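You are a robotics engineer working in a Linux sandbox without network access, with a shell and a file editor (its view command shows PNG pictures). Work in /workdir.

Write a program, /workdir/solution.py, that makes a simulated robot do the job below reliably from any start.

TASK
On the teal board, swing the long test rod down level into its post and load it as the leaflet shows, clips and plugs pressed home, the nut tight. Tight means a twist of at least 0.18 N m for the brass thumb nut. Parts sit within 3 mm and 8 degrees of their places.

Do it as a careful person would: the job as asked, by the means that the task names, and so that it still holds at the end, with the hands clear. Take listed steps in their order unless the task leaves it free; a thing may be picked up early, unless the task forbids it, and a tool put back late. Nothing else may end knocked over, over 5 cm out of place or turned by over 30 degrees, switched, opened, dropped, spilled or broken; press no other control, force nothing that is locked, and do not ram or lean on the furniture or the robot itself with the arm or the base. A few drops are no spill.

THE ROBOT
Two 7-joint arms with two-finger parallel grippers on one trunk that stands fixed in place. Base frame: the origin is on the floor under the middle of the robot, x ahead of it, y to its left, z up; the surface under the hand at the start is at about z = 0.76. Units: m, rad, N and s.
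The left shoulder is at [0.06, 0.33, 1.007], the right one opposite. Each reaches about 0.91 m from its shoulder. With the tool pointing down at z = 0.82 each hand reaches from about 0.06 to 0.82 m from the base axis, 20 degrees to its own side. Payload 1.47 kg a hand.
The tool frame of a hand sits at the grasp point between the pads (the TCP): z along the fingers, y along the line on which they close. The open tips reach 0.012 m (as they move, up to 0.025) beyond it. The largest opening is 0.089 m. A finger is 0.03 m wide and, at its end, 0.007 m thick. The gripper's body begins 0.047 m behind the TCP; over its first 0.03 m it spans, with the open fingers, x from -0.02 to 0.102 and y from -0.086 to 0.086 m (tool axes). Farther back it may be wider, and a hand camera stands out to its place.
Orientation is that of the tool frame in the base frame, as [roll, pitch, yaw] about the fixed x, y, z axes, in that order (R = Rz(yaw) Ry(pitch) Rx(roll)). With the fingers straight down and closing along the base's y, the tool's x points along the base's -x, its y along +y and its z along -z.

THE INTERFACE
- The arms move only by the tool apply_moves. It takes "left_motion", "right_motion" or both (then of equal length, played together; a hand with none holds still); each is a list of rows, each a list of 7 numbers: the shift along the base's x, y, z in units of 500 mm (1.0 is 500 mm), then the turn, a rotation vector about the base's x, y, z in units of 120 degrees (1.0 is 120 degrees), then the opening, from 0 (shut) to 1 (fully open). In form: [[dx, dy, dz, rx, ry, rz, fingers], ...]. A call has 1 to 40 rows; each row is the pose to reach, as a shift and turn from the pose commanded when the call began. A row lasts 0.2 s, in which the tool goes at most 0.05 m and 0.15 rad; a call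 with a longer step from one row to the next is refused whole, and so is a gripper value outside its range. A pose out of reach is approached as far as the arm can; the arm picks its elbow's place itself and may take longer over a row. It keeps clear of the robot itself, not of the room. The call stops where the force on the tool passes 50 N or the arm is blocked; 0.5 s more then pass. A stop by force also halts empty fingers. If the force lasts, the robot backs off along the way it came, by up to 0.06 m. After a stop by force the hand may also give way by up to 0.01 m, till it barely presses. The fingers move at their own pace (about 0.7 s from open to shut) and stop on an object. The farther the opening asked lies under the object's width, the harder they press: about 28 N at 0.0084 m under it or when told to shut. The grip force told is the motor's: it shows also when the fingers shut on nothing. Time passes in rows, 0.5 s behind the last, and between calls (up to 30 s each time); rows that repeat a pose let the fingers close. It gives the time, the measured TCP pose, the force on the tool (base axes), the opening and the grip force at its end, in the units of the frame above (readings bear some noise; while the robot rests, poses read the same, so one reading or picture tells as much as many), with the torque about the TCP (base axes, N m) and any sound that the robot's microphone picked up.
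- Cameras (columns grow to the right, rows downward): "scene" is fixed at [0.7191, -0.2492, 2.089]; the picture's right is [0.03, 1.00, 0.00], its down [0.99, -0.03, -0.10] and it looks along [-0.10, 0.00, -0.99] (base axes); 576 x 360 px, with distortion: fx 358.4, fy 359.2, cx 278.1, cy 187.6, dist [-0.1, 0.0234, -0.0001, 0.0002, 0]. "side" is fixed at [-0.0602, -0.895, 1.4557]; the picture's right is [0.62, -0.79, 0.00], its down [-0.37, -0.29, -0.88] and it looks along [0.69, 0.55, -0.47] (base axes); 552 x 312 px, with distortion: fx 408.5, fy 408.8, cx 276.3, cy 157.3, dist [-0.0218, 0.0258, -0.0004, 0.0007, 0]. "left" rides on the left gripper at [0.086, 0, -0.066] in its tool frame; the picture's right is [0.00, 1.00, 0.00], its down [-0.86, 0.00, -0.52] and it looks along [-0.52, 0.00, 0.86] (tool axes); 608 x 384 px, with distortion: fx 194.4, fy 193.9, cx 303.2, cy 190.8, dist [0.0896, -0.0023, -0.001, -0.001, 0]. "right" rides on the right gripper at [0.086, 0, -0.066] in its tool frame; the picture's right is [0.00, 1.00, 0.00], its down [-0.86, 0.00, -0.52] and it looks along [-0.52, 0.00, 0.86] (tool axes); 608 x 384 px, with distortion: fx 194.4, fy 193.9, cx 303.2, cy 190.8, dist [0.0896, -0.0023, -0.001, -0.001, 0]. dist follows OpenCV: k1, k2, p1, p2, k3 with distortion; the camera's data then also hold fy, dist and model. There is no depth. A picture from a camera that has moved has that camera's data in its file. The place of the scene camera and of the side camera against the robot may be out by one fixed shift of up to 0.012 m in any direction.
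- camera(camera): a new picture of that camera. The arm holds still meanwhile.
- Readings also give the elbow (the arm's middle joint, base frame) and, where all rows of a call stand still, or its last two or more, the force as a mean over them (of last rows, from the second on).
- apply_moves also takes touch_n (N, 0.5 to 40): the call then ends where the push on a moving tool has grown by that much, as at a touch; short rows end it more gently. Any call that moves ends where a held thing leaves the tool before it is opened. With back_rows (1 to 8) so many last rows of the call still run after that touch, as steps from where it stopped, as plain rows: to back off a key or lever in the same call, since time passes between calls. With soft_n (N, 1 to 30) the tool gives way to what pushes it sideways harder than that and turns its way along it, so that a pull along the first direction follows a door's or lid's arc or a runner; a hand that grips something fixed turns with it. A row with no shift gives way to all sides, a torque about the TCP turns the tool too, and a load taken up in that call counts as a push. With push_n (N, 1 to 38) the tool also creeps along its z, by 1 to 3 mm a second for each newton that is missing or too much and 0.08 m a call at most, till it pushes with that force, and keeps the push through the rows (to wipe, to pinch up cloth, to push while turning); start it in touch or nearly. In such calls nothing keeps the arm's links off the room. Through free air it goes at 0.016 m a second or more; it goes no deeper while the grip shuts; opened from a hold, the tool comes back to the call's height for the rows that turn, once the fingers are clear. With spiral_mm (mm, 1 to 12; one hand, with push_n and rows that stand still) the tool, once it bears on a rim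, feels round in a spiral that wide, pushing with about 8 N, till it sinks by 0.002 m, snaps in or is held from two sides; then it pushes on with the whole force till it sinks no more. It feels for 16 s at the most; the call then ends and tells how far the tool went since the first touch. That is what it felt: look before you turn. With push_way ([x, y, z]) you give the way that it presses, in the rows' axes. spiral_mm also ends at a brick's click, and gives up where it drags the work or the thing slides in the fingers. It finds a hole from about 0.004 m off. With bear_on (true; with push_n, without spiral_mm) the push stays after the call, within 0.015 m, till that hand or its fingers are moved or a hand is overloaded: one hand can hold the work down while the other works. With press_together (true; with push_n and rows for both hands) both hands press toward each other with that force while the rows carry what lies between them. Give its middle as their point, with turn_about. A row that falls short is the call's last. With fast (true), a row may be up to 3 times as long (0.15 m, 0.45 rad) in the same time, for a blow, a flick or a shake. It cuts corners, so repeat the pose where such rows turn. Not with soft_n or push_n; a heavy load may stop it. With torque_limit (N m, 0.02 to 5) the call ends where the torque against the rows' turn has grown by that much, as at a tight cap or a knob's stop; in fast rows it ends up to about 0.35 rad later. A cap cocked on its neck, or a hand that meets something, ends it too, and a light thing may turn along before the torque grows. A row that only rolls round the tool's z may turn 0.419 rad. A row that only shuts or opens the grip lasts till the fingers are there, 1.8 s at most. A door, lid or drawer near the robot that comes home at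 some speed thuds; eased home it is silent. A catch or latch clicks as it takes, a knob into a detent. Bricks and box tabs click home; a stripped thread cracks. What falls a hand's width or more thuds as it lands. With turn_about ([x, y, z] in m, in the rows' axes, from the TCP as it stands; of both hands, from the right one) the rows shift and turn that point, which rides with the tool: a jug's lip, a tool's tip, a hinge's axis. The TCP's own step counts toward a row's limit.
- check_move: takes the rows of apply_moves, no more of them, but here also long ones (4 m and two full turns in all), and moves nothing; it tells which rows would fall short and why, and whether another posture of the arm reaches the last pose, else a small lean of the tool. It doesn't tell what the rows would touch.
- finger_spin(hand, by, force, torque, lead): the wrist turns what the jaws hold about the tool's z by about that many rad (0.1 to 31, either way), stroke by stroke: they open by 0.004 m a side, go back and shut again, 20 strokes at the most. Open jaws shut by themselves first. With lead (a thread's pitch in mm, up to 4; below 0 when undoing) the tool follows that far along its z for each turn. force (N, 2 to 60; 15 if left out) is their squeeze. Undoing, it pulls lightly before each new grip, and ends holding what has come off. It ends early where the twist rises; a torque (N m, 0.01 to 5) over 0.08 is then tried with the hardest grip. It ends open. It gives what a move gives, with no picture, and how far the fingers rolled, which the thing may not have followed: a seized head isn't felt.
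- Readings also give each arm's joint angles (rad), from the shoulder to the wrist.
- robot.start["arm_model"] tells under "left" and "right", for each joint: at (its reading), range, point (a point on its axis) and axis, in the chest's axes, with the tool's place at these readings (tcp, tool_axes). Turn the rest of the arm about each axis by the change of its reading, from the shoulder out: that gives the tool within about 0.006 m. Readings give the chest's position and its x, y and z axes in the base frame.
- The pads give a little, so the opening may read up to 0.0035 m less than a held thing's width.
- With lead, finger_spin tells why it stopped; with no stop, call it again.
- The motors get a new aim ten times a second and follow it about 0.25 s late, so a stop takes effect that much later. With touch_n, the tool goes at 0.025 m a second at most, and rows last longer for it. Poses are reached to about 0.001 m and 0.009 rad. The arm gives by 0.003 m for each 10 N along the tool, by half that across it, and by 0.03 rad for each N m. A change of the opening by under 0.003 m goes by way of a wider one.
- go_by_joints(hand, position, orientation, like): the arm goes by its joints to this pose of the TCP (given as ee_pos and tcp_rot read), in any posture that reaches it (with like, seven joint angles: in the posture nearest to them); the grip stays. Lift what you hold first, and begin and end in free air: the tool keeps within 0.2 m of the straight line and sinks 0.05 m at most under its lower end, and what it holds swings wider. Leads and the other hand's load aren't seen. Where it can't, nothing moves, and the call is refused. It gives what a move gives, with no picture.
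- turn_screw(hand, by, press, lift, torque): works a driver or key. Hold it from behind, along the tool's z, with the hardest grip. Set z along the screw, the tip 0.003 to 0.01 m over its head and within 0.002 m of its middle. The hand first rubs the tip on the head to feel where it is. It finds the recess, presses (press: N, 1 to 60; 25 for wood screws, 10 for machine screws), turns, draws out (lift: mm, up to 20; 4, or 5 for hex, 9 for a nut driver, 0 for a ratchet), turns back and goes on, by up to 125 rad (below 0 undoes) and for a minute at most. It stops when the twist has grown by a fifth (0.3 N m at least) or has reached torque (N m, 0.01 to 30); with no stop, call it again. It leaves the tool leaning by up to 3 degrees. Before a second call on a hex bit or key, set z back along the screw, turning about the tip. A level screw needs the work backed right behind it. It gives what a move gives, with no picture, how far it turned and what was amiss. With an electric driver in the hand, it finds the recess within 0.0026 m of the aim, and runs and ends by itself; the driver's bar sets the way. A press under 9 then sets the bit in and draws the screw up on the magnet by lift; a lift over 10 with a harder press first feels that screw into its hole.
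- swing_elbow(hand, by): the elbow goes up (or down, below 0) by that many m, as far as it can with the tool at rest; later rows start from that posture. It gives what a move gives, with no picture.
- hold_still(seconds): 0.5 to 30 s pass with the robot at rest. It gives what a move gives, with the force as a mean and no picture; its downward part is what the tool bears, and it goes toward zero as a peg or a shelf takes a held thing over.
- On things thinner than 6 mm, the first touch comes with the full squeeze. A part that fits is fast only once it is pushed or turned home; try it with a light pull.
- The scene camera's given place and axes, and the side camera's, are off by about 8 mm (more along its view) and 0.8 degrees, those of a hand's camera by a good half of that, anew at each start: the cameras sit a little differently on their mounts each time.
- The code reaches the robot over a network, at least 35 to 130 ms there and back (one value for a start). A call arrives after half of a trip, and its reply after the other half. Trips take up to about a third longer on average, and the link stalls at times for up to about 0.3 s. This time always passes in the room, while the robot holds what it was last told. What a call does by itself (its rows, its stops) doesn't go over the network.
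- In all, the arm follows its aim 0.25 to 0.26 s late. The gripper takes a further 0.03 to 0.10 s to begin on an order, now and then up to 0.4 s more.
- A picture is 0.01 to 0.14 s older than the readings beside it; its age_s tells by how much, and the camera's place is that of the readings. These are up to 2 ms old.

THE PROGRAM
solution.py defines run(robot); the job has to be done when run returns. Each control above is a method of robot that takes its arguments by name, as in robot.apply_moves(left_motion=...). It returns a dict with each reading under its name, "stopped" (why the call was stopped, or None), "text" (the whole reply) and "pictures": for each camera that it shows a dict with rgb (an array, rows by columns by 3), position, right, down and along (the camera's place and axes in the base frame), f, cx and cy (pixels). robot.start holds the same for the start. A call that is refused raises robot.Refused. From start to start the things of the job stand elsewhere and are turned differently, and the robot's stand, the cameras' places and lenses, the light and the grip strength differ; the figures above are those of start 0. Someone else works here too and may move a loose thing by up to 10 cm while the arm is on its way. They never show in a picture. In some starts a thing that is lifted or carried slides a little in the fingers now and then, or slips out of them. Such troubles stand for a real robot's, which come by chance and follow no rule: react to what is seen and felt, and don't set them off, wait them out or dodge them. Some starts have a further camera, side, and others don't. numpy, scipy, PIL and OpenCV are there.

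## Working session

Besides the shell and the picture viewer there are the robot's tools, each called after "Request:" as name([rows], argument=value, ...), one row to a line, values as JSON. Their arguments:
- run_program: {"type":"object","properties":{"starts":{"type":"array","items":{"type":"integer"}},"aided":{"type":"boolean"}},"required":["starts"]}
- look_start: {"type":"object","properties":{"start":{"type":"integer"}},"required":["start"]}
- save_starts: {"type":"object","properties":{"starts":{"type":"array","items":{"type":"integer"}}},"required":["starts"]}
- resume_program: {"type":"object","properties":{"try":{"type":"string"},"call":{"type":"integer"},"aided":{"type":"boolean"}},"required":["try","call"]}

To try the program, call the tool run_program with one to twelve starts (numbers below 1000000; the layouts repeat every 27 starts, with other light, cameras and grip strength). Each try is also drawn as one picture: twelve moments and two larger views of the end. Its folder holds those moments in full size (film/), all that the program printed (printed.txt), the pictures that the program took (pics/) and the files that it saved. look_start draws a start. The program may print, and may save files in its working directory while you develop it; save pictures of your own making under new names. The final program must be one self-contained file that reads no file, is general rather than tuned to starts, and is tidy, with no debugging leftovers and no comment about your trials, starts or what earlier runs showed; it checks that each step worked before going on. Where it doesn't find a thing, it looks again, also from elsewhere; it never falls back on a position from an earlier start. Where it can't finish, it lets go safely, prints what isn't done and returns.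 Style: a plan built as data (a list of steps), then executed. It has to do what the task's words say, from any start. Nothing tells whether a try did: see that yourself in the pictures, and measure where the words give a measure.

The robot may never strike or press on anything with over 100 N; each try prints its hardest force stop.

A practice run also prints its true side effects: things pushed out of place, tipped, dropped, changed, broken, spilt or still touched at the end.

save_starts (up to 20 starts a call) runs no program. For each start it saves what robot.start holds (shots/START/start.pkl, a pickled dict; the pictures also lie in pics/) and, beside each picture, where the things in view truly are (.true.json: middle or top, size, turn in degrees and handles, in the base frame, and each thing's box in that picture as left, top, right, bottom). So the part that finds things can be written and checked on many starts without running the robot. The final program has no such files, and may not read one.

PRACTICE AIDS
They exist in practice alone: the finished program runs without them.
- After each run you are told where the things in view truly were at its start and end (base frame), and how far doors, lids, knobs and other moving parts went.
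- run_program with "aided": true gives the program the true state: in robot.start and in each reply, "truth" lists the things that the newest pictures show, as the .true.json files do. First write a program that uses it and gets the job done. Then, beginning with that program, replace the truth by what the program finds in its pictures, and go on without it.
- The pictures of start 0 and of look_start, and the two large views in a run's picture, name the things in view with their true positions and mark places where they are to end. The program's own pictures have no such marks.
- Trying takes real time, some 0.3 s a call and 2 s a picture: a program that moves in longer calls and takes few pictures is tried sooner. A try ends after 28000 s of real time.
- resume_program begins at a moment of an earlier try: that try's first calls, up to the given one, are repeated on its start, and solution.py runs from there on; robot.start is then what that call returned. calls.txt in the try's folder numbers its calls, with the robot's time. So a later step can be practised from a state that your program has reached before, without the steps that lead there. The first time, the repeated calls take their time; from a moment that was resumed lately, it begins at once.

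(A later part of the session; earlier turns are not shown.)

```bash
cd /workdir; cat dev/s3_vis.py dev/s4_models.py
```

```text
# ---------------------------------------------------------------- models and pictures

def tube(diameter, along, axis=2, at=(0, 0, 0)):
    """A cylinder along one axis (sizes in mm), as a matrix that maps the unit cylinder onto it."""
    R = np.roll(np.eye(3), 2 - axis, axis=1)
    centre = np.array(at, float) + R[:, 2] * np.mean(along)
    return pose(centre * MM, R * [diameter, diameter, abs(along[1] - along[0])] * MM / 2)


def open_share(points, eye, boxes=(), tubes=()):
    """How much of the line from the eye to each point is free before it meets a solid (1 if all of it)."""
    share = np.ones(len(points))
    for solids, is_round in ((boxes, False), (tubes, True)):
        if len(solids) == 0 or len(points) == 0:
            continue
        into = np.linalg.inv(solids)
        start = points @ into[:, :3, :3].swapaxes(1, 2) + into[:, None, :3, 3]
        way = (eye - points) @ into[:, :3, :3].swapaxes(1, 2)
        way = np.where(np.abs(way) < 1e-9, 1e-9, way)
        middle, half = -start / way, 1 / np.abs(way)
        if is_round:
            a = (way[..., :2] ** 2).sum(-1)
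            mid = -(start[..., :2] * way[..., :2]).sum(-1) / a
            square = mid ** 2 - ((start[..., :2] ** 2).sum(-1) - 1) / a
            middle[..., :2] = mid[..., None]
            half[..., :2] = np.where(square > 0, np.sqrt(np.abs(square)), -1)[..., None]
        enter, leave = (middle - half).max(-1), (middle + half).min(-1)
        share = np.minimum(share, np.where(np.maximum(enter, 0) < np.minimum(leave, 1), 1 - leave, 1).min(0))
    return share


def hidden(points, eye, boxes=(), tubes=()):
    return open_share(points, eye, boxes, tubes) < 1


class Shape:
    """A thing made of boxes and cylinders, with the edges that a camera can see on it."""

    def __init__(self, boxes=(), tubes=(), loops=(), rounding=0.0, spacing=1.5):
        self.boxes, self.tubes = np.reshape(boxes, (-1, 4, 4)), np.reshape(tubes, (-1, 4, 4))
        self.rounding, self.spacing = rounding * MM, spacing * MM
        edges = [edge for B in self.boxes for edge in self.box_edges(B)]
        edges += [self.ring(C, end, False) for C in self.tubes for end in (-1, 1)]
        edges += [edge for kind, M in loops for edge in (
            [self.ring(M, 1, True)] if kind == "ring" else self.face_edges(M))]
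        self.points, self.tangents, self.face_a, self.face_b, self.radii = map(np.concatenate, zip(*edges))
        self.cores = [self.shrunk(S, by) for S, by in ((self.boxes, 0.3 * self.rounding + 5e-5), (self.tubes, 5e-5))]
        outer = self.points + unit(self.face_a + self.face_b) * self.radii[:, None]
        self.hull = outer[::2]

    @staticmethod
    def shrunk(solids, by):
        out = solids.copy()
        out[:, :3, :3] *= 1 - by / np.linalg.norm(solids[:, :3, :3], axis=1, keepdims=True)
        return out

    def run(self, middle, half, a, b, radius):
        count = max(1, int(2 * np.linalg.norm(half) / self.spacing))
        points = middle + ((np.arange(count) + 0.5) / count * 2 - 1)[:, None] * half
        return (points, *(np.tile(v, (count, 1)) for v in (unit(half), a, b)), np.full(count, radius))

    def box_edges(self, B):
        axes, r = unit(B[:3, :3].T), self.rounding
        halves = B[:3, :3].T - r * axes
        return [self.run(B[:3, 3] + s * halves[i - 1] + t * halves[i - 2], halves[i], s * axes[i - 1], t * axes[i - 2], r)
                for i in range(3) for s in (-1, 1) for t in (-1, 1)]

    def face_edges(self, B):
        up = unit(B[:3, 2])
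        return [self.run(B[:3, 3] + B[:3, 2] + s * B[:3, 1 - i], B[:3, i], up, up, 0.0) for i in range(2) for s in (-1, 1)]

    def ring(self, C, end, flat):
        count = int(2 * np.pi * np.linalg.norm(C[:3, 0]) / self.spacing)
        angles = np.arange(count) * 2 * np.pi / count
        out = np.outer(np.cos(angles), C[:3, 0]) + np.outer(np.sin(angles), C[:3, 1])
        up = np.tile(unit(C[:3, 2]) * end, (count, 1))
        return C[:3, 3] + end * C[:3, 2] + out, np.cross(up, unit(out)), up, up if flat else unit(out), np.zeros(count)

    def outline(self, eye):
        """Visible edge points, their tangents and outward normals, and which of them lie on the silhouette."""
        view = unit(eye - self.points)
        a, b = (view * self.face_a).sum(1), (view * self.face_b).sum(1)
        out = unit(np.cross(self.tangents, view) + 1e-9)
        bisector = unit(self.face_a + self.face_b)
        out *= np.where((out * bisector).sum(1) < 0, -1, 1)[:, None]
        rim = np.minimum(a, b) < 0.05
        points = self.points + np.where(rim[:, None], out, bisector) * self.radii[:, None]
        keep = np.maximum(a, b) > 0.05
        found = [(points[keep], self.tangents[keep], out[keep], rim[keep], np.where(rim[:, None], out, bisector)[keep])]
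        for C in self.tubes:
            x, y, _ = apply(np.linalg.inv(C), eye)
            for s in (-1, 1) if np.hypot(x, y) > 1.2 else ():
                angle = np.arctan2(y, x) + s * np.arccos(1 / np.hypot(x, y))
                side = C[:3, 0] * np.cos(angle) + C[:3, 1] * np.sin(angle)
                points, tangents, out, _, _ = self.run(C[:3, 3] + side, C[:3, 2], unit(side), side, 0.0)
                found.append((points, tangents, out, np.ones(len(points), bool), out))
        points, tangents, out, rim, lift = map(np.concatenate, zip(*found))
        seen = ~hidden(points + lift * 0.25 * MM, eye, *self.cores)
        points, tangents, out, rim = points[seen], tangents[seen], out[seen], rim[seen]
        beyond = points + out * 0.7 * MM
        rim &= ~hidden(beyond, 2 * beyond - eye, *self.cores)
        return points, tangents, out, rim


class Picture:
    """A camera picture; `carrier @ mount()` is the camera's pose (x right, y down, z along the view)."""

    def __init__(self, data, carrier=None, mount=None):
        self.rgb = np.asarray(data["rgb"])[..., :3].astype(np.float32)
        given = pose(data["position"], axes_from(data["along"], np.array(data["down"])))
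        self.carrier = given if carrier is None else carrier
        self.mount = mount or (lambda: np.eye(4))
        self.focal = np.float32([data["f"], data.get("fy", data["f"])])
        self.centre = np.float32([data["cx"], data["cy"]])
        self.lens = np.float32(data.get("dist", np.zeros(5)))
        self.tones = cv2.GaussianBlur(np.sqrt(self.rgb + 6) * 16, (0, 0), 0.6)
        self.furnish([], [])

    def furnish(self, blockers, known):
        """Say which boxes may hide things in this picture, and which (shape, pose) pairs explain edges in it."""
        self.blockers, self.known, self.layers = np.reshape(blockers, (-1, 4, 4)), known, {}

    @property
    def camera(self):
        return self.carrier @ self.mount()

    @property
    def eye(self):
        return self.camera[:3, 3]

    def pixels(self, local):
        """Pixel positions of points given in the camera's frame."""
        x, y = np.moveaxis(np.clip(local[..., :2] / np.maximum(local[..., 2:], 1e-3), -2.5, 2.5), -1, 0)
        k1, k2, p1, p2, k3 = self.lens
        r = x * x + y * y
        radial = 1 + r * (k1 + r * (k2 + r * k3))
        bent = [x * radial + 2 * p1 * x * y + p2 * (r + 2 * x * x), y * radial + p1 * (r + 2 * y * y) + 2 * p2 * x * y]
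        return np.stack(bent, -1) * self.focal + self.centre

    def project(self, points):
        return self.pixels(apply(inverse(self.camera), points))

    def rays(self, pixels):
        K = np.array([[self.focal[0], 0, self.centre[0]], [0, self.focal[1], self.centre[1]], [0, 0, 1]], float)
        stop = (cv2.TERM_CRITERIA_COUNT, 20, 0)
        flat = cv2.undistortPointsIter(np.reshape(pixels, (-1, 1, 2)).astype(float), K, self.lens, None, None, stop)[:, 0]
        return unit(np.c_[flat, np.ones(len(flat))]) @ self.camera[:3, :3].T

    def inside(self, pixels, border=3):
        return ((pixels > border) & (pixels < np.array(self.rgb.shape[1::-1]) - 1 - border)).all(-1)

    def sees(self, points):
        return self.inside(self.project(points)) & ~hidden(points, self.eye, self.blockers)


def sample(image, pixels):
    """Values of an image at an array of pixel positions."""
    flat = np.reshape(pixels, (-1, 2)).astype(np.float32)
    padded = np.resize(flat, (len(flat) // 1000 + 1, 1000, 2))
    values = cv2.remap(image, padded, None, cv2.INTER_LINEAR, borderMode=cv2.BORDER_REPLICATE)
    return values.reshape(-1, *image.shape[2:])[:len(flat)].reshape(np.shape(pixels)[:-1] + image.shape[2:])


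def contour(picture, shape, T, blocked=True):
    """The shape's edges as the picture should show them: model points, pixels, pixel normals, silhouette flags."""
    local = inverse(picture.camera) @ T
    points, tangents, out, rim = shape.outline(inverse(local)[:3, 3])
    at = picture.pixels(apply(local, points))
    along = picture.pixels(apply(local, points + tangents * MM)) - at
    normals = unit(along[:, ::-1] * [1, -1] + 1e-9)
    outward = ((picture.pixels(apply(local, points + out * MM)) - at) * normals).sum(1)
    normals *= np.where(outward < 0, -1, 1)[:, None]
    keep = picture.inside(at) & (np.linalg.norm(along, axis=1) > 0.3 * np.abs(outward))
    if blocked:
        keep &= ~hidden(apply(T, points), picture.eye, picture.blockers)
    return points[keep], at[keep], normals[keep], rim[keep]


def find_edges(image, at, normals, reach):
    """Along each normal, the offset (pixels) and strength of the likeliest edge within reach."""
    step = max(0.5, reach / 12)
    offsets = np.arange(-np.ceil(reach / step) - 2, np.ceil(reach / step) + 3) * step
    grid = at[:, None] + offsets[None, :, None] * normals[:, None]
    across = normals[:, None, ::-1] * [1, -1]
    values = sum(sample(image, grid + s * across) for s in (-1, 0, 1)).reshape(len(at), len(offsets), -1) / 3
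    slope = np.linalg.norm(values[:, 2:] - values[:, :-2], axis=2) / (2 * step)
    before, here, after = slope[:, :-2], slope[:, 1:-1], slope[:, 2:]
    peaks = np.where((here >= before) & (here > after), here, 0)
    best = np.argmax(np.sqrt(peaks) * np.exp(-(offsets[2:-2] / reach) ** 2), 1)
    rows = np.arange(len(at))
    a, b, c = before[rows, best], here[rows, best], after[rows, best]
    return offsets[2:-2][best] + step * np.clip(0.5 * (a - c) / (a - 2 * b + c - 1e-6), -1, 1), peaks[rows, best]


def align(views, place, spread, reaches, layer=None):
    """Fit parameters so that model edges fall on picture edges.

    views: (picture, shape) pairs. place(x, i): pose of view i's shape in its camera's frame.
    spread: prior standard deviations of x about zero. layer: a colour mask to follow instead of the tones.
    """
    x, spread = np.zeros(len(spread)), np.asarray(spread, float)
    for reach in reaches:
        rows, misses, weights = [], [], []
        for i, (picture, shape) in enumerate(views):
            local = place(x, i)
            points, at, normals, rim = contour(picture, shape, picture.camera @ local, not getattr(shape, "own", False))
            if layer:
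                points, at, normals, rim = points[rim], at[rim], normals[rim], rim[rim]
            if len(points) < 4:
                continue
            miss, strength = find_edges(layer(picture) * 100 if layer else picture.tones, at, normals, reach)
            moved = picture.pixels(np.array([apply(place(x + d, i), points) for d in np.eye(len(x)) * 1e-5]))
            rows.append(((moved - at) * normals).sum(2).T / 1e-5)
            misses.append(miss)
            weights.append(np.clip(strength / 8, 0, 1) ** 2 * np.where(rim, 1, 0.5))
        if not rows:
            break
        J, miss, weight = np.vstack(rows), np.concatenate(misses), np.concatenate(weights)
        change = np.zeros(len(x))
        for scale in (1.0, 0.5, 0.3, 0.2):
            w = weight / (1 + ((miss - J @ change) / max(0.35, reach * scale)) ** 2) / max(1.0, reach / 2) ** 2
            change = np.linalg.solve(J.T * w @ J + np.diag(spread ** -2.0), J.T @ (w * miss) - x / spread ** 2)
        x = x + change
    return x


def ramp(values, low, high):
    return np.clip((values - low) / (high - low), 0, 1)


def per_picture(compute):
    """Keep what a function of a picture has worked out with that picture."""
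    def kept(picture, *arguments):
        if (compute, arguments) not in picture.layers:
            picture.layers[compute, arguments] = compute(picture, *arguments)
        return picture.layers[compute, arguments]
    return kept


@per_picture
def colours(picture):
    """Hue (degrees), saturation and brightness of a picture, balanced so that its light greys are neutral and near 1."""
    rgb = cv2.GaussianBlur(picture.rgb, (0, 0), 0.7)
    flat = rgb[::4, ::4].reshape(-1, 3)
    greys = flat[(np.ptp(flat, axis=1) < 0.22 * flat.max(1)) & (flat.max(1) < 250)]
    greys = greys[greys.sum(1) >= np.median(greys.sum(1))] if len(greys) > 50 else flat
    hsv = cv2.cvtColor((rgb / (np.median(greys, axis=0) + 1)).astype(np.float32), cv2.COLOR_RGB2HSV)
    hsv[..., 1] *= hsv[..., 2] / (hsv[..., 2] + 0.04)
    return np.moveaxis(hsv, -1, 0)


def tint(saturation, *bands):
    """A layer that is near 1 where a picture has at least this saturation and a hue in one of the (middle, spread) bands."""
    @per_picture
    def layer(picture):
        h, s, _ = colours(picture)
        hues = [ramp(np.abs((h - hue + 180) % 360 - 180), 1.4 * spread, 0.8 * spread) for hue, spread in bands]
        return np.max(hues, axis=0) * ramp(s, 0.6 * saturation, 1.3 * saturation)
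    return layer


@per_picture
def slate(picture):
    """A layer that is near 1 where a picture is dark grey."""
    _, s, v = colours(picture)
    return ramp(s, 0.3, 0.18) * ramp(v, 0.85, 0.6)


TEAL, RED, GREEN, BLUE = tint(0.25, (185, 17)), tint(0.32, (1, 11)), tint(0.26, (137, 20)), tint(0.42, (218, 13))
BRASS, ORANGE_AND_LIME = tint(0.32, (49, 12)), tint(0.4, (25, 9), (78, 13))

# ---------------------------------------------------------------- the kit (mm; board frame: origin under the board's middle, on the floor)

def about(size, middle=0.0):
    return middle - size / 2, middle + size / 2


def block(size, at, heights):
    return box(about(size[0], at[0]), about(size[1], at[1]), heights)


SIGNS = list(itertools.product((-1, 1), repeat=2))
SLAB = block((280, 660), (0, 0), (760, 772))
PLATE = block((150, 390), (35, 0), (772, 778))
POST_SOCKET = block((24.5, 30.2), (20, 75), (778, 792))
PLUG_SOCKET = block((20.3, 34.3), (-20, -165), (778, 792))
POST_HOLDER = block((18, 24), (30, -260), (772, 788))
HOLDERS = [block((12.8, 28.1), (-60, -270), (772, 785.7)), block((4.4, 20), (-90, -180), (772, 786.2)),
           block((4.5, 28), (50, 260), (772, 790)), POST_HOLDER]
CORNERS = [box((35 + a * x0, 35 + a * 83.7), (b * y0, b * y1), (772, 777))
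           for a, b in SIGNS for x0, y0, y1 in ((76, 177.5, 196.3), (57.7, 196.3, 203.6))]
PEGS = [tube(6.6, (772, 775.7), at=(x, y, 0)) for x, y in ((-90, -100), (-90, 100), (-90, 180), (-45, 270))]
PEG_BOXES = np.array(PEGS)
BOARD = Shape([SLAB, PLATE, POST_SOCKET, PLUG_SOCKET] + HOLDERS + CORNERS, PEGS, spacing=4,
              loops=[("face", block((4.4, 19.2), (-20, -165), (778, 792)))])

PIVOT = pose([0.020, -0.135, 0.857])
MOTOR = [box((27, 66), (-172, -93), (778, 912)), box((34, 108), (-192, -98), (815, 925)),
         box((8, 30), (-145, -125), (847, 867)), box((-12, 75), (-192, -160), (778, 786)),
         box((42, 108), (-75, 105), (-32, 32), pose([0, -0.128, 0.905]) @ turn(X, 38))]
ROD_BOXES = [box((-2, 2), (-12, 304), (-8, 8))] + [box((-6.5, 6.5), about(3, s), (2.5, 5.5)) for s in (126, 152, 262, 296)]
ROD_RAISED = 54.8
LEAFLET = pose([0.168, 0.290, 0.760])
LEAFLET_BOXES = [box((-1, 6), (-211, 211), (0, 302), turn(Y, 28)), box((0, 60), (-150, 150), (60, 290), turn(Y, 28))]
ROOM = [box((-175, 700), (-1200, 560), (660, 760)),
        box((150, 600), (-620, -50), (835, 858)), box((165, 600), (-620, -50), (760, 835)),
        box((175, 212), (-270, -190), (858, 888)), box((185, 400), (-200, 10), (858, 900)),
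        box((240, 400), (-160, 10), (858, 972)),
        box((200, 900), (520, 1200), (660, 1000))]
```

```bash
cd /workdir; cat dev/s5_parts.py dev/s6_find.py dev/s7_eyes.py dev/s8_grasp.py
```

```text
class Part:
    """A loose part. Its frame has the origin under its middle, x along its length and z up as it is fitted.

    holds: where fingers may grip it, as (turn of the closing line from y, width, half length, heights).
    seat: its place in the stand's frame. entry: how far it goes in from the first touch (mm).
    """

    def __init__(self, name, colour, shape, holds, seat, entry, is_round=False):
        self.name, self.colour, self.shape, self.holds = name, colour, shape, holds
        self.seat, self.entry, self.is_round = seat, entry * MM, is_round
        self.turns = [turn(Z, a) for a in range(0, 360, 15 if is_round else 180)]
        rounded = [C @ turn(Z, a) @ np.diag([0.97, 0.42, 1, 1]) for C in shape.tubes for a in (0, 45, 90, 135)]
        self.solids = np.reshape(list(shape.boxes) + rounded, (-1, 4, 4))
        self.middle = (shape.hull.max(0) + shape.hull.min(0)) / 2
        self.bounds = pose(self.middle, np.diag(shape.hull.max(0) - self.middle))


def seat(x, y, z):
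    return pose(np.array([x, y, z]) * MM) @ turn(Z, 90)


def bore(diameter, height):
    """The two rims of a hole along z."""
    return [("ring", tube(diameter, (0, height)) @ turn(X, flip)) for flip in (0, 180)]


def disc(name, colour, diameter, height, z, entry):
    shape = Shape(tubes=[tube(diameter, (0, height))], loops=bore(9, height))
    holds = [(a, 0.966 * diameter, 1, (0, height)) for a in range(0, 180, 15)]
    return Part(name, colour, shape, holds, seat(20, 145, z), entry, is_round=True)


POST = Part("rest post", BLUE, Shape([block((14, 8), (0, 0), (0, 14)), block((21.7, 17.6), (0, 0), (14, 69))] +
                               [box(about(21.7), (s * 3, s * 8.8), (69, 81.5)) for s in (1, -1)], rounding=0.5),
            [(0, 17.6, 10, (55, 75)), (90, 21.7, 8, (55, 75))], seat(20, 75, 779), 14)
LEVEL = Part("bubble level", ORANGE_AND_LIME, Shape([box(about(44), about(15.7), (12, 18))] +
                                   [B for s in (1, -1) for B in (box(about(20), (s * 3.8, s * 7.85), (0, 12)),
                                                                 box((s * 16, s * 22), about(15.7), (18, 29)))],
                                   [tube(10.2, about(32), 0, (0, 0, 23.3))], rounding=0.7),
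             [(0, 15.7, 10, (5, 18)), (90, 44, 7, (13, 28))], seat(20, 5, 853.3), 12)
SADDLE = Part("weight saddle", None, Shape([box(about(28), about(22), (17, 25))] +
                                     [box(about(28), (s * 2.35, s * 11), (0, 17)) for s in (1, -1)],
                                     [tube(7.7, (25, 69.5))], rounding=0.4),
              [(0, 22, 13, (4, 25)), (90, 28, 10, (14, 25))], seat(20, 145, 849), 17)
LARGE = disc("large weight", slate, 52, 12, 874, 44.5)
MEDIUM = disc("medium weight", RED, 40, 10.5, 886, 32.5)
SMALL = disc("small weight", GREEN, 30, 10, 896.5, 22)
NUT = Part("thumb nut", BRASS, Shape(tubes=[tube(26, (3.5, 14)), tube(16, (0, 3.5))], loops=bore(8.5, 14)),
           [(a, 25, 1, (3.5, 14)) for a in range(0, 180, 15)], seat(20, 145, 906.5), 12, is_round=True)
PLUG = Part("power plug", RED, Shape([box(about(27.5), about(12.5), (12.3, 36))] +
                                [box((s * 3, s * 9), about(2.8), (0, 12.3)) for s in (1, -1)], rounding=1.2),
            [(0, 12.5, 12, (14, 35)), (90, 27.5, 5, (14, 35))], seat(-20, -165, 780), 12)
PARTS = [POST, LEVEL, SADDLE, LARGE, MEDIUM, SMALL, NUT, PLUG]


# ---------------------------------------------------------------- finding parts in pictures

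SIDES = np.array([turn(axis, angle)[:3, :3] for axis, angle in ((X, 0), (X, 90), (Y, 90), (X, 180))])
TABLE_AREA = (-0.18, 0.33), (-0.52, 0.54)


@per_picture
def depths(picture):
    """For each pixel, how far the camera can see (along its axis) before one of the blockers."""
    rows, columns = np.array(picture.rgb.shape[:2]) // 4
    rays = picture.rays(np.dstack(np.meshgrid(np.arange(columns), np.arange(rows))) * 4 + 1.5)
    far = open_share(picture.eye + rays, picture.eye, picture.blockers) * (rays @ picture.camera[:3, 2])
    far = cv2.resize(np.float32(far).reshape(rows, columns), picture.rgb.shape[1::-1], interpolation=cv2.INTER_NEAREST)
    return cv2.copyMakeBorder(far[2:-2, 2:-2], 2, 2, 2, 2, cv2.BORDER_CONSTANT, value=0)


@per_picture
def strange_edges(picture):
    """The edges that nothing known explains, as strength times (cos, sin) of twice their direction."""
    gx, gy = (cv2.Sobel(picture.tones, cv2.CV_32F, 1 - i, i, scale=1 / 8) for i in (0, 1))
    doubled = np.dstack([(gx * gx - gy * gy).sum(2), 2 * (gx * gy).sum(2)])
    power = np.hypot(doubled[..., 0], doubled[..., 1]) + 1e-6
    slope = np.sqrt(power)
    noise = 1.5 * np.median(slope)
    strength = ramp(slope, noise, noise + 5) * ramp(slope / cv2.dilate(slope, np.ones((3, 3))), 0.55, 0.9)
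    for shape, T in picture.known:
        _, at, normals, _ = contour(picture, shape, T)
        along = normals[:, ::-1] * [1, -1] * 0.6 * shape.spacing * picture.focal[0] / np.linalg.norm(picture.eye - T[:3, 3] - shape.points.mean(0))
        cv2.polylines(strength, np.int32(np.round(np.stack([at - along, at + along], 1))), False, 0, 2)
    return doubled * (strength / power)[..., None]


@per_picture
def edge_field(picture, blur):
    field = cv2.GaussianBlur(strange_edges(picture), (0, 0), blur) * (1.5 * blur)
    return field / np.maximum(np.hypot(field[..., :1], field[..., 1:]), 1)


def clutter(picture):
    return np.hypot(*np.moveaxis(strange_edges(picture), -1, 0)) * (depths(picture) > 0.08)


@functools.lru_cache(None)
def outlines(part, count=96):
    """Directions all round a part, and for each so many of its visible edge points, their steps and silhouette flags."""
    k = np.arange(500) + 0.5
    z = 1 - k / 250
    directions = np.c_[np.sqrt(1 - z * z) * np.cos(2.4 * k), np.sqrt(1 - z * z) * np.sin(2.4 * k), z]
    table = []
    for direction in directions:
        points, tangents, out, rim = part.shape.outline(part.middle + 0.17 * direction)
        steps = tangents * np.sign((np.cross(tangents, direction) * out).sum(1, keepdims=True))
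        picks = np.int32((np.arange(count) + 0.5) * len(points) / count)
        table.append(np.c_[points, steps * part.shape.spacing * len(points) / count, rim][picks])
    return np.float32(directions), np.float32(table)


def support(picture, edges, local, blur, colour=None):
    """For each camera-frame pose with its table of edges: the length (pixels) that the picture bears out, and that in view."""
    turned = np.float32(local[:, :3, :3].swapaxes(1, 2))
    points, steps, rim = edges[..., :3] @ turned + np.float32(local[:, None, :3, 3]), edges[..., 3:6] @ turned, edges[..., 6]
    at, depth = picture.pixels(points), np.maximum(points[..., 2], 1e-3)
    ny, nx = (s * (steps[..., i] - points[..., i] / depth * steps[..., 2]) / depth * picture.focal[i] for i, s in ((0, 1), (1, -1)))
    length = np.hypot(nx, ny) + 1e-6
    nx, ny = nx / length, ny / length
    length *= (sample(depths(picture), at) > depth - 0.004) * (0.6 + 0.4 * rim)
    field = sample(edge_field(picture, blur), at)
    found = field[..., 0] * (nx * nx - ny * ny) + field[..., 1] * 2 * nx * ny
    if colour:
        paint, reach = cv2.GaussianBlur(colour(picture), (0, 0), 0.7 * blur), np.stack([nx, ny], -1) * (1 + blur)
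        found = 0.6 * found + 0.8 * rim * (sample(paint, at - reach) - sample(paint, at + reach))
    return (found * length).sum(1), length.sum(1)


def match(pictures, part, poses, tolerance, stride=1):
    """How well the pictures show a part in each of these poses: a score, and the share of its edges that they bear out."""
    directions, table = outlines(part)
    found, length = np.zeros(len(poses)), np.full(len(poses), 1e-6)
    for picture in pictures:
        local = inverse(picture.camera) @ poses
        middles = local[:, :3, :3] @ part.middle + local[:, :3, 3]
        seen = np.nonzero(picture.inside(picture.pixels(middles), -20) & (middles[:, 2] > 0.02))[0]
        if len(seen):
            blur = max(1.0, round(tolerance * picture.focal[0] / np.median(middles[seen, 2]) * 2) / 2)
            facing = np.argmax(np.float32(-middles[seen, None] @ local[seen, :3, :3])[:, 0] @ directions.T, 1)
            got = support(picture, table[facing, ::stride], local[seen], min(blur, 6.0), part.colour)
            found[seen] += got[0] * stride
            length[seen] += got[1] * stride
    return found - 0.25 * length, found / length


def ground(board, points):
    """The height of the table, the board or the stand's plate under each point."""
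    x, y = np.moveaxis(apply(inverse(board), points)[..., :2], -1, 0)
    return TABLE + 0.012 * ((abs(x) < 0.14) & (abs(y) < 0.33)) + 0.006 * ((abs(x - 0.035) < 0.075) & (abs(y) < 0.195))


def resting(part, board, middles, turns):
    """Poses of a part with these turns and its middle over these points, lowered till it touches the ground."""
    hull = (part.shape.hull[::len(part.shape.hull) // 60] - part.middle) @ turns.swapaxes(1, 2)
    poses = np.tile(np.eye(4), (len(turns), 1, 1))
    poses[:, :3, :3], poses[:, :2, 3] = turns, middles[:, :2]
    poses[:, 2, 3] = (ground(board, poses[:, None, :3, 3] + hull) - hull[..., 2]).max(1)
    poses[:, :3, 3] -= turns @ part.middle
    return poses


def likely_spots(pictures, part, board, area, taken):
    """The places in an area of the board's frame where the pictures show most of a part's colour, or of strange edges."""
    cell = 0.004
    x, y = np.meshgrid(*(np.arange(*span, cell) for span in area))
    points = apply(board, np.dstack([x, y, 0 * x]))
    points[..., 2] = ground(board, points) + 0.011
    votes, views = np.zeros(x.shape), np.full(x.shape, 0.3)
    for picture in pictures:
        local = apply(inverse(picture.camera), points)
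        at = picture.pixels(local)
        weight = (sample(depths(picture), at) > local[..., 2]) * (local[..., 2] > 0.02) * np.minimum(1, 0.3 / (abs(local[..., 2]) + 1e-6)) ** 2
        votes += weight * sample(cv2.blur((part.colour or clutter)(picture), (3, 3)), at)
        views += weight
    heat = cv2.GaussianBlur(votes / views, (0, 0), 0.009 / cell)
    heat -= 0.7 * cv2.GaussianBlur(heat, (0, 0), 0.03 / cell)
    for middle in taken:
        heat[np.linalg.norm(points[..., :2] - middle[:2], axis=2) < 0.022] = 0
    peaks = (heat == cv2.dilate(heat, np.ones((7, 7)))) & (heat > max(0.01, 0.3 * heat.max()))
    return points[peaks][np.argsort(-heat[peaks])][:5 if part.colour else 16]


def distinct(part, poses, scores, count, size):
    """The best poses, no two of them alike within about this size (m)."""
    order = np.argsort(-scores)[:30 * count]
    length = poses[order, :3, 0] * (not part.is_round)
    marks = np.c_[poses[order, :3, :3] @ part.middle + poses[order, :3, 3], 0.015 * poses[order, :3, 2],
                  0.008 * (length[:, :, None] * length[:, None]).reshape(-1, 9)]
    kept = []
    while len(order) and len(kept) < count:
        kept.append(order[0])
        far = np.linalg.norm(marks - marks[0], axis=1) > size
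        order, marks = order[far], marks[far]
    return poses[kept]


def search(pictures, part, board, spots, tries):
    """The resting poses of a part near the spots that fit the pictures best, by ever finer random trials."""
    rng = np.random.default_rng(0)
    count = tries * len(spots)
    yaws = Rotation.from_euler("z", rng.uniform(0, 2 * np.pi, (count, 1))).as_matrix()
    leans = rng.normal(size=(count, 3)) * rng.choice([0, 0.45], (count, 1), p=[0.6, 0.4])
    turns = Rotation.from_rotvec(leans).as_matrix() @ yaws @ SIDES[rng.choice(4, count, p=[0.4, 0.35, 0.2, 0.05])]
    poses = resting(part, board, np.repeat(spots, tries, 0) + rng.normal(0, 0.004 if part.colour else 0.008, (count, 3)), turns)
    for tolerance, keep, trials in ((3.0, 60, 60), (2.2, 24, 100), (1.4, 10, 200), (0.9, 6, 0)):
        scores = match(pictures, part, poses, tolerance * MM, 2 if tolerance > 2 else 1)[0]
        poses = distinct(part, poses, scores, keep, 0.003 + tolerance * MM)
        if trials:
            poses = np.repeat(poses, trials, 0)
            jitter = rng.normal(size=(len(poses), 6)) * tolerance * MM * rng.choice([0, 0.4, 1], (len(poses), 1), p=[0.05, 0.45, 0.5])
            jitter[::2, 3:5] = 0
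            turns = Rotation.from_rotvec(jitter[:, 3:] / 0.02).as_matrix() @ poses[:, :3, :3]
            poses = resting(part, board, poses[:, :3, :3] @ part.middle + poses[:, :3, 3] + jitter[:, :3], turns)
    return poses


# ---------------------------------------------------------------- finding the board

BOARD_FACE = Shape([block((280, 660), (0, 0), (771.7, 772))], spacing=5)


def planar(T, x):
    return nudged(T, np.array([x[0], x[1], 0, 0, 0, x[2]]))


def spot_board(pictures):
    """The board's rough pose: the rectangle that holds most of the teal that the pictures show. None if there is too little."""
    cell, best = 0.005, (0.0, None)
    u, v = np.meshgrid(np.arange(-80, 81) * cell, np.arange(-150, 151) * cell, indexing="ij")
    for yaw in range(-20, 21, 2):
        frame = pose([0.55, 0, 0]) @ turn(Z, yaw)
        ground = apply(frame, np.stack([u, v, np.full(u.shape, BOARD_TOP)], -1))
        teal = np.zeros(u.shape, np.float32)
        for picture in pictures:
            at = picture.project(ground)
            teal = np.maximum(teal, sample(TEAL(picture), at) * picture.inside(at))
        inside, around = (cv2.boxFilter(teal, -1, (133 + rim, 57 + rim), normalize=False, borderType=cv2.BORDER_CONSTANT)
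                          for rim in (0, 8))
        score = (2 * inside - around) / (133 * 57)
        i = np.unravel_index(np.argmax(score), score.shape)
        best = max(best, (score[i], frame @ pose([u[i], v[i], 0])), key=lambda item: item[0])
    if best[0] < 0.3:
        return None
    x = align([(p, BOARD_FACE) for p in pictures], lambda x, i: inverse(pictures[i].camera) @ planar(best[1], x),
              [0.02, 0.02, 0.05], (8, 5, 3), TEAL)
    return planar(best[1], x)


class Bench:
    """The arms, their cameras, and what is known of the things on the table."""

    def __init__(self, robot):
        self.robot = robot
        self.arms = self.left, self.right = [Arm(robot, side, self.obstacles) for side in ("left", "right")]
        self.mounts = {arm: CAMERA_MOUNT for arm in self.arms}
        self.board = None
        self.leaflet = LEAFLET
        self.rod_angle = ROD_RAISED
        self.places = {}

    def other(self, arm):
        return self.left if arm is self.right else self.right

    def furniture(self):
        """Boxes round what stands on the table, apart from the board's own fittings and the loose parts."""
        rod = PIVOT @ turn(X, self.rod_angle) @ np.array(ROD_BOXES)
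        return self.board @ np.concatenate([MOTOR, ROOM, rod, self.leaflet @ np.array(LEAFLET_BOXES)])

    def boxes(self, without=None):
        parts = [T @ part.solids for part, T in self.places.items() if part is not without]
        columns = [arm.chain.column for arm in self.arms]
        return np.concatenate([self.furniture(), self.board @ BOARD.boxes, self.board @ PEG_BOXES, columns] + parts)

    def obstacles(self, arm):
        return np.concatenate([self.boxes(), self.other(arm).body()])

    def picture(self, arm, reply=None):
        """A picture from a hand's camera. The tool's place is the mean of the two readings that tell it."""
        self.last = reply or self.robot.camera(camera=arm.side)
        data = self.last["pictures"][arm.side]
        told = pose(data["position"], axes_from(data["along"], np.array(data["down"]))) @ inverse(CAMERA_MOUNT)
        tool = nudged(told, offset(told, arm.tool) / 2)
        blockers = [tool @ hand_boxes(arm.opening)[:11]] + ([] if self.board is None else [self.furniture()])
        picture = Picture(data, tool, lambda: self.mounts[arm], np.concatenate(blockers))
        picture.arm = arm
        return picture

    def make_room(self, arm):
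        """Park the other arm."""
        other = self.other(arm)
        if apart(other.tool, other.home)[0] > 0.03:
            other.travel(other.home, rest=0)

    def viewpoints(self, arms, target, distance, rating):
        """(arm, tool pose) pairs from which a camera has a free view of a point, the best first.

        rating(yaws, directions) gives the cost of each hand yaw with its direction from the point to the camera.
        """
        grid = np.array(list(itertools.product(range(0, 360, 20), (-30, -15, 0, 15, 30, 50, 70), (4, 16, 30), (1, 1.25, 1.6, 2.1))))
        tools = np.array([attitude(yaw, lean) for yaw, lean in grid[:, :2]])
        cameras, off = tools @ CAMERA_MOUNT, np.radians(grid[:, 2:3])
        directions = cameras[:, :3, 1] * np.sin(off) - cameras[:, :3, 2] * np.cos(off)
        eyes = target + directions * distance * grid[:, 3:]
        tools[:, :3, 3] = eyes - cameras[:, :3, 3]
        base = rating(grid[:, 0], directions) + 3 * (grid[:, 3] - 1) + (grid[:, 1] / 60) ** 2 + (grid[:, 2] / 45) ** 2
        boxes, walls, queue = self.boxes(), self.furniture(), []
        rim = target + 0.016 * np.array([X, -X, Y, -Y, 0.3 * Z])
        for i in np.argsort(base):
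            while queue and queue[0][0] < base[i]:
                yield queue.pop(0)[1:]
            cost = base[i] + 6 * hidden(rim, eyes[i], walls).mean()
            if cost > base[i] + 3 or gaps(tools[i] @ hand_boxes(FULL_OPENING), boxes, 0.02).min() < 1.2 * MARGIN:
                continue
            for arm in arms:
                q = arm.chain.posture(tools[i])
                if q is not None and gaps(arm.chain.link_boxes(q), boxes).min() > 1.2 * MARGIN:
                    effort = 0.25 * np.abs(q - arm.read("joint angles")).max() + 3 * max(0.0, 0.3 - arm.chain.slack(q))
                    effort += np.linalg.norm(target[:2] - arm.chain.points[0, :2])
                    queue = sorted(queue + [(cost + effort, arm, tools[i])], key=lambda item: item[0])
        yield from (item[1:] for item in queue)

    def look(self, arms, target, distance, rating):
        for arm, tool in itertools.islice(self.viewpoints(arms, target, distance, rating), 6):
            self.make_room(arm)
            arm.order = FULL_OPENING
            try:
                arm.travel(tool)
                return self.picture(arm)
            except Trouble:
                continue
        raise Trouble("no camera could be brought to a view")

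    def overview(self, arm, target, direction, yaw):
        def rating(yaws, directions):
            return 12 * (1 - directions @ unit(direction)) + 4 * (1 - np.cos(np.radians(yaws - yaw)))
        return self.look([arm], apply(self.board, np.array(target) * MM), 0.28, rating)

    def calibrate(self, pictures):
        """Fit the board's pose and both camera mounts to the board's edges in the pictures."""
        for shape, reaches, layer in [(BOARD_FACE, (10, 6, 4, 3), TEAL), (BOARD, (3, 2, 1.5, 1.5), None)]:
            board, known = self.board, {arm: offset(CAMERA_MOUNT, self.mounts[arm]) for arm in self.arms}

            def mount(x, arm):
                return nudged(CAMERA_MOUNT, known[arm] + (x[3:9] if arm is self.left else x[9:]))

            x = align([(p, shape) for p in pictures],
                      lambda x, i: inverse(pictures[i].carrier @ mount(x, pictures[i].arm)) @ planar(board, x),
                      [0.01, 0.01, 0.03] + ([0.008] * 3 + [0.012] * 3) * 2, reaches, layer)
            self.board, self.mounts = planar(board, x), {arm: mount(x, arm) for arm in self.arms}


OVERVIEWS = [("right", (-90, -90, 772), (-0.15, 0.2, 1), -90), ("right", (-30, -290, 772), (0.1, -0.1, 1), -180),
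             ("right", (100, -260, 772), (0.0, -0.45, 1), -270), ("left", (-90, 130, 772), (-0.15, -0.2, 1), 90),
             ("left", (-20, 300, 772), (0.1, 0.1, 1), 180), ("left", (130, 130, 772), (-0.1, 0.4, 1), 270)]


# ---------------------------------------------------------------- choosing grasps

FINGER_PLAY = 7 * MM
ROOM_WANTED = np.repeat([1.2, 2, 3, 4, 5], [2, 2, 4, 2, 7]) * MM


class Grasp:
    """The tool's pose in a part's frame, the width between the pads, and how poor a hold it is."""

    def __init__(self, tool, width, cost, kind):
        self.tool, self.width, self.cost, self.kind = tool, width, cost, kind


@functools.lru_cache(None)
def grasps(part):
    found = []
    for heading, width, half, heights in part.holds:
        width, reach = width * MM, tip_reach(width * MM)
        patch = np.array([(u, 0, z - np.mean(heights)) for u in np.linspace(-half, half, 7)
                          for z in np.linspace(*heights, 15)]) * MM
        for lean, across, depth in itertools.product(range(-180, 180, 15), (0, -5, 5, -10, 10), (0, 2, 3.5, 5, 7, 10, 14)):
            tool = attitude(0, lean) @ pose([across * MM, 0, depth * MM - reach])
            x, _, z = apply(inverse(tool), patch).T
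            cover = np.mean((np.abs(x) < 14 * MM) & (z < reach - MM) & (z > reach - 36 * MM))
            if cover < 0.3:
                continue
            cost = 3 * (1 - cover) + abs(across) / 10 + abs(depth - 7) / 30
            for flip in (0, 180):
                placed = pose([0, 0, np.mean(heights) * MM]) @ turn(Z, heading + flip) @ tool
                found.append(Grasp(placed, width, cost, (0 if part.is_round else heading + flip, lean, across, depth)))
    palm = hand_boxes(0)[10:]
    free = {g.kind: None for g in found}
    for g in found:
        if free[g.kind] is None:
            free[g.kind] = gaps(g.tool @ palm, part.solids, 0.01).min() > 3 * MM
    return [g for g in found if free[g.kind]]


def lean_cost(tools):
    return (np.degrees(np.arccos(np.clip(-tools[..., 2, 2], -1, 1))) / 45) ** 2


def crowding(tools, width, boxes, ways):
    """For each tool pose, the cost of what stands near the hand as it comes in along the ways; inf where it would hit."""
    tools = np.reshape(tools, (-1, 4, 4))
    shut, wide = hand_boxes(width), hand_boxes(width + 2 * FINGER_PLAY)
    spare = np.full((len(tools), len(shut)), 0.02)
    for hand, back in [(shut, 0.0), (wide, 0.0), (wide, 0.02), (wide, 0.05)]:
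        live = spare.min(1) > 0
        moved = tools[live].copy()
        moved[:, :3, 3] += back * (np.broadcast_to(ways, (len(tools), 3)))[live]
        gap = gaps((moved[:, None] @ hand).reshape(-1, 4, 4), boxes, 0.02).min(1).reshape(-1, len(hand))
        spare[live] = np.minimum(spare[live], gap - ROOM_WANTED)
    cost = np.clip(1 - spare[:, 2:].min(1) / 0.008, 0, 1) + 0.3 * np.clip(1 - spare[:, :2].min(1) / 0.002, 0, 1)
    return np.where(spare.min(1) > 0, cost, np.inf)


def strain(arm, tool, way, boxes):
    """The cost of the arm's posture at a tool pose and a little way back from it; inf if it has none."""
    cost = 0.0
    for T in (tool, shifted(tool, 0.06 * way)):
        q = arm.chain.posture(T)
        if q is None or gaps(arm.chain.link_boxes(q), boxes).min() < 0.01:
            return np.inf
        cost = max(cost, 3 * max(0.0, 0.35 - arm.chain.slack(q)) + max(0.0, q[3] - 2.5) * 2)
    return cost


class Carry:
    """A way to move a part: which arm, which grasp, and the pose in which it is set down."""

    def __init__(self, cost, arm, grasp, goal):
        self.cost, self.arm, self.grasp, self.goal = cost, arm, grasp, goal


def plan_carry(arms, part, start, goals, boxes, allowed=lambda grasp: True, limit=12.0):
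    """The cheapest carry of a part from its pose to any one of the goal poses, or None."""
    options = [g for g in grasps(part) if allowed(g)]
    tools = np.array([g.tool for g in options])
    goals = np.array(goals)
    base = np.array([g.cost for g in options]) + 0.5 * lean_cost(start @ tools) + lean_cost(goals[:, None] @ tools).min(0)
    upward = np.maximum((start @ tools)[:, 2, 2], (goals[:, None] @ tools)[..., 2, 2].min(0)) > -0.2
    order = [i for i in np.argsort(base, kind="stable") if not upward[i]]
    best, endings = Carry(limit, None, None, None), {}

    def ending(arm, grasp):
        key = (arm.side, grasp.kind)
        if key not in endings:
            if grasp.kind not in endings:
                ends = goals @ grasp.tool
                endings[grasp.kind] = ends, crowding(ends, grasp.width, boxes, Z) + lean_cost(ends)
            ends, costs = endings[grasp.kind]
            natural = ends[:, :2, 0] @ unit(ends[0, :2, 3] - arm.chain.points[0, :2])
            costs = costs + 0.2 * (1 - natural)
            endings[key] = (np.inf, None)
            for i in np.argsort(costs):
                if costs[i] < endings[key][0]:
                    endings[key] = min(endings[key], (costs[i] + strain(arm, ends[i], Z, boxes), ends[i]), key=lambda e: e[0])
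        return endings[key]

    for first in range(0, len(order), 60):
        batch = order[first:first + 60]
        if base[batch[0]] >= best.cost:
            break
        for width in {options[i].width for i in batch}:
            group = [i for i in batch if options[i].width == width]
            picks = start @ tools[group]
            for i, pick, crowd in zip(group, picks, crowding(picks, width, boxes, -picks[:, :3, 2])):
                for arm in arms if base[i] + crowd < best.cost else ():
                    cost, end = ending(arm, options[i])
                    cost += options[i].cost + 0.5 * lean_cost(pick) + crowd
                    cost += 0.5 * np.linalg.norm(pick[:2, 3] - arm.chain.points[0, :2])
                    if cost < best.cost:
                        cost += strain(arm, pick, -pick[:3, 2], boxes)
                    if cost < best.cost:
                        best = Carry(cost, arm, options[i], end @ inverse(options[i].tool))
    return best if best.arm else None
```

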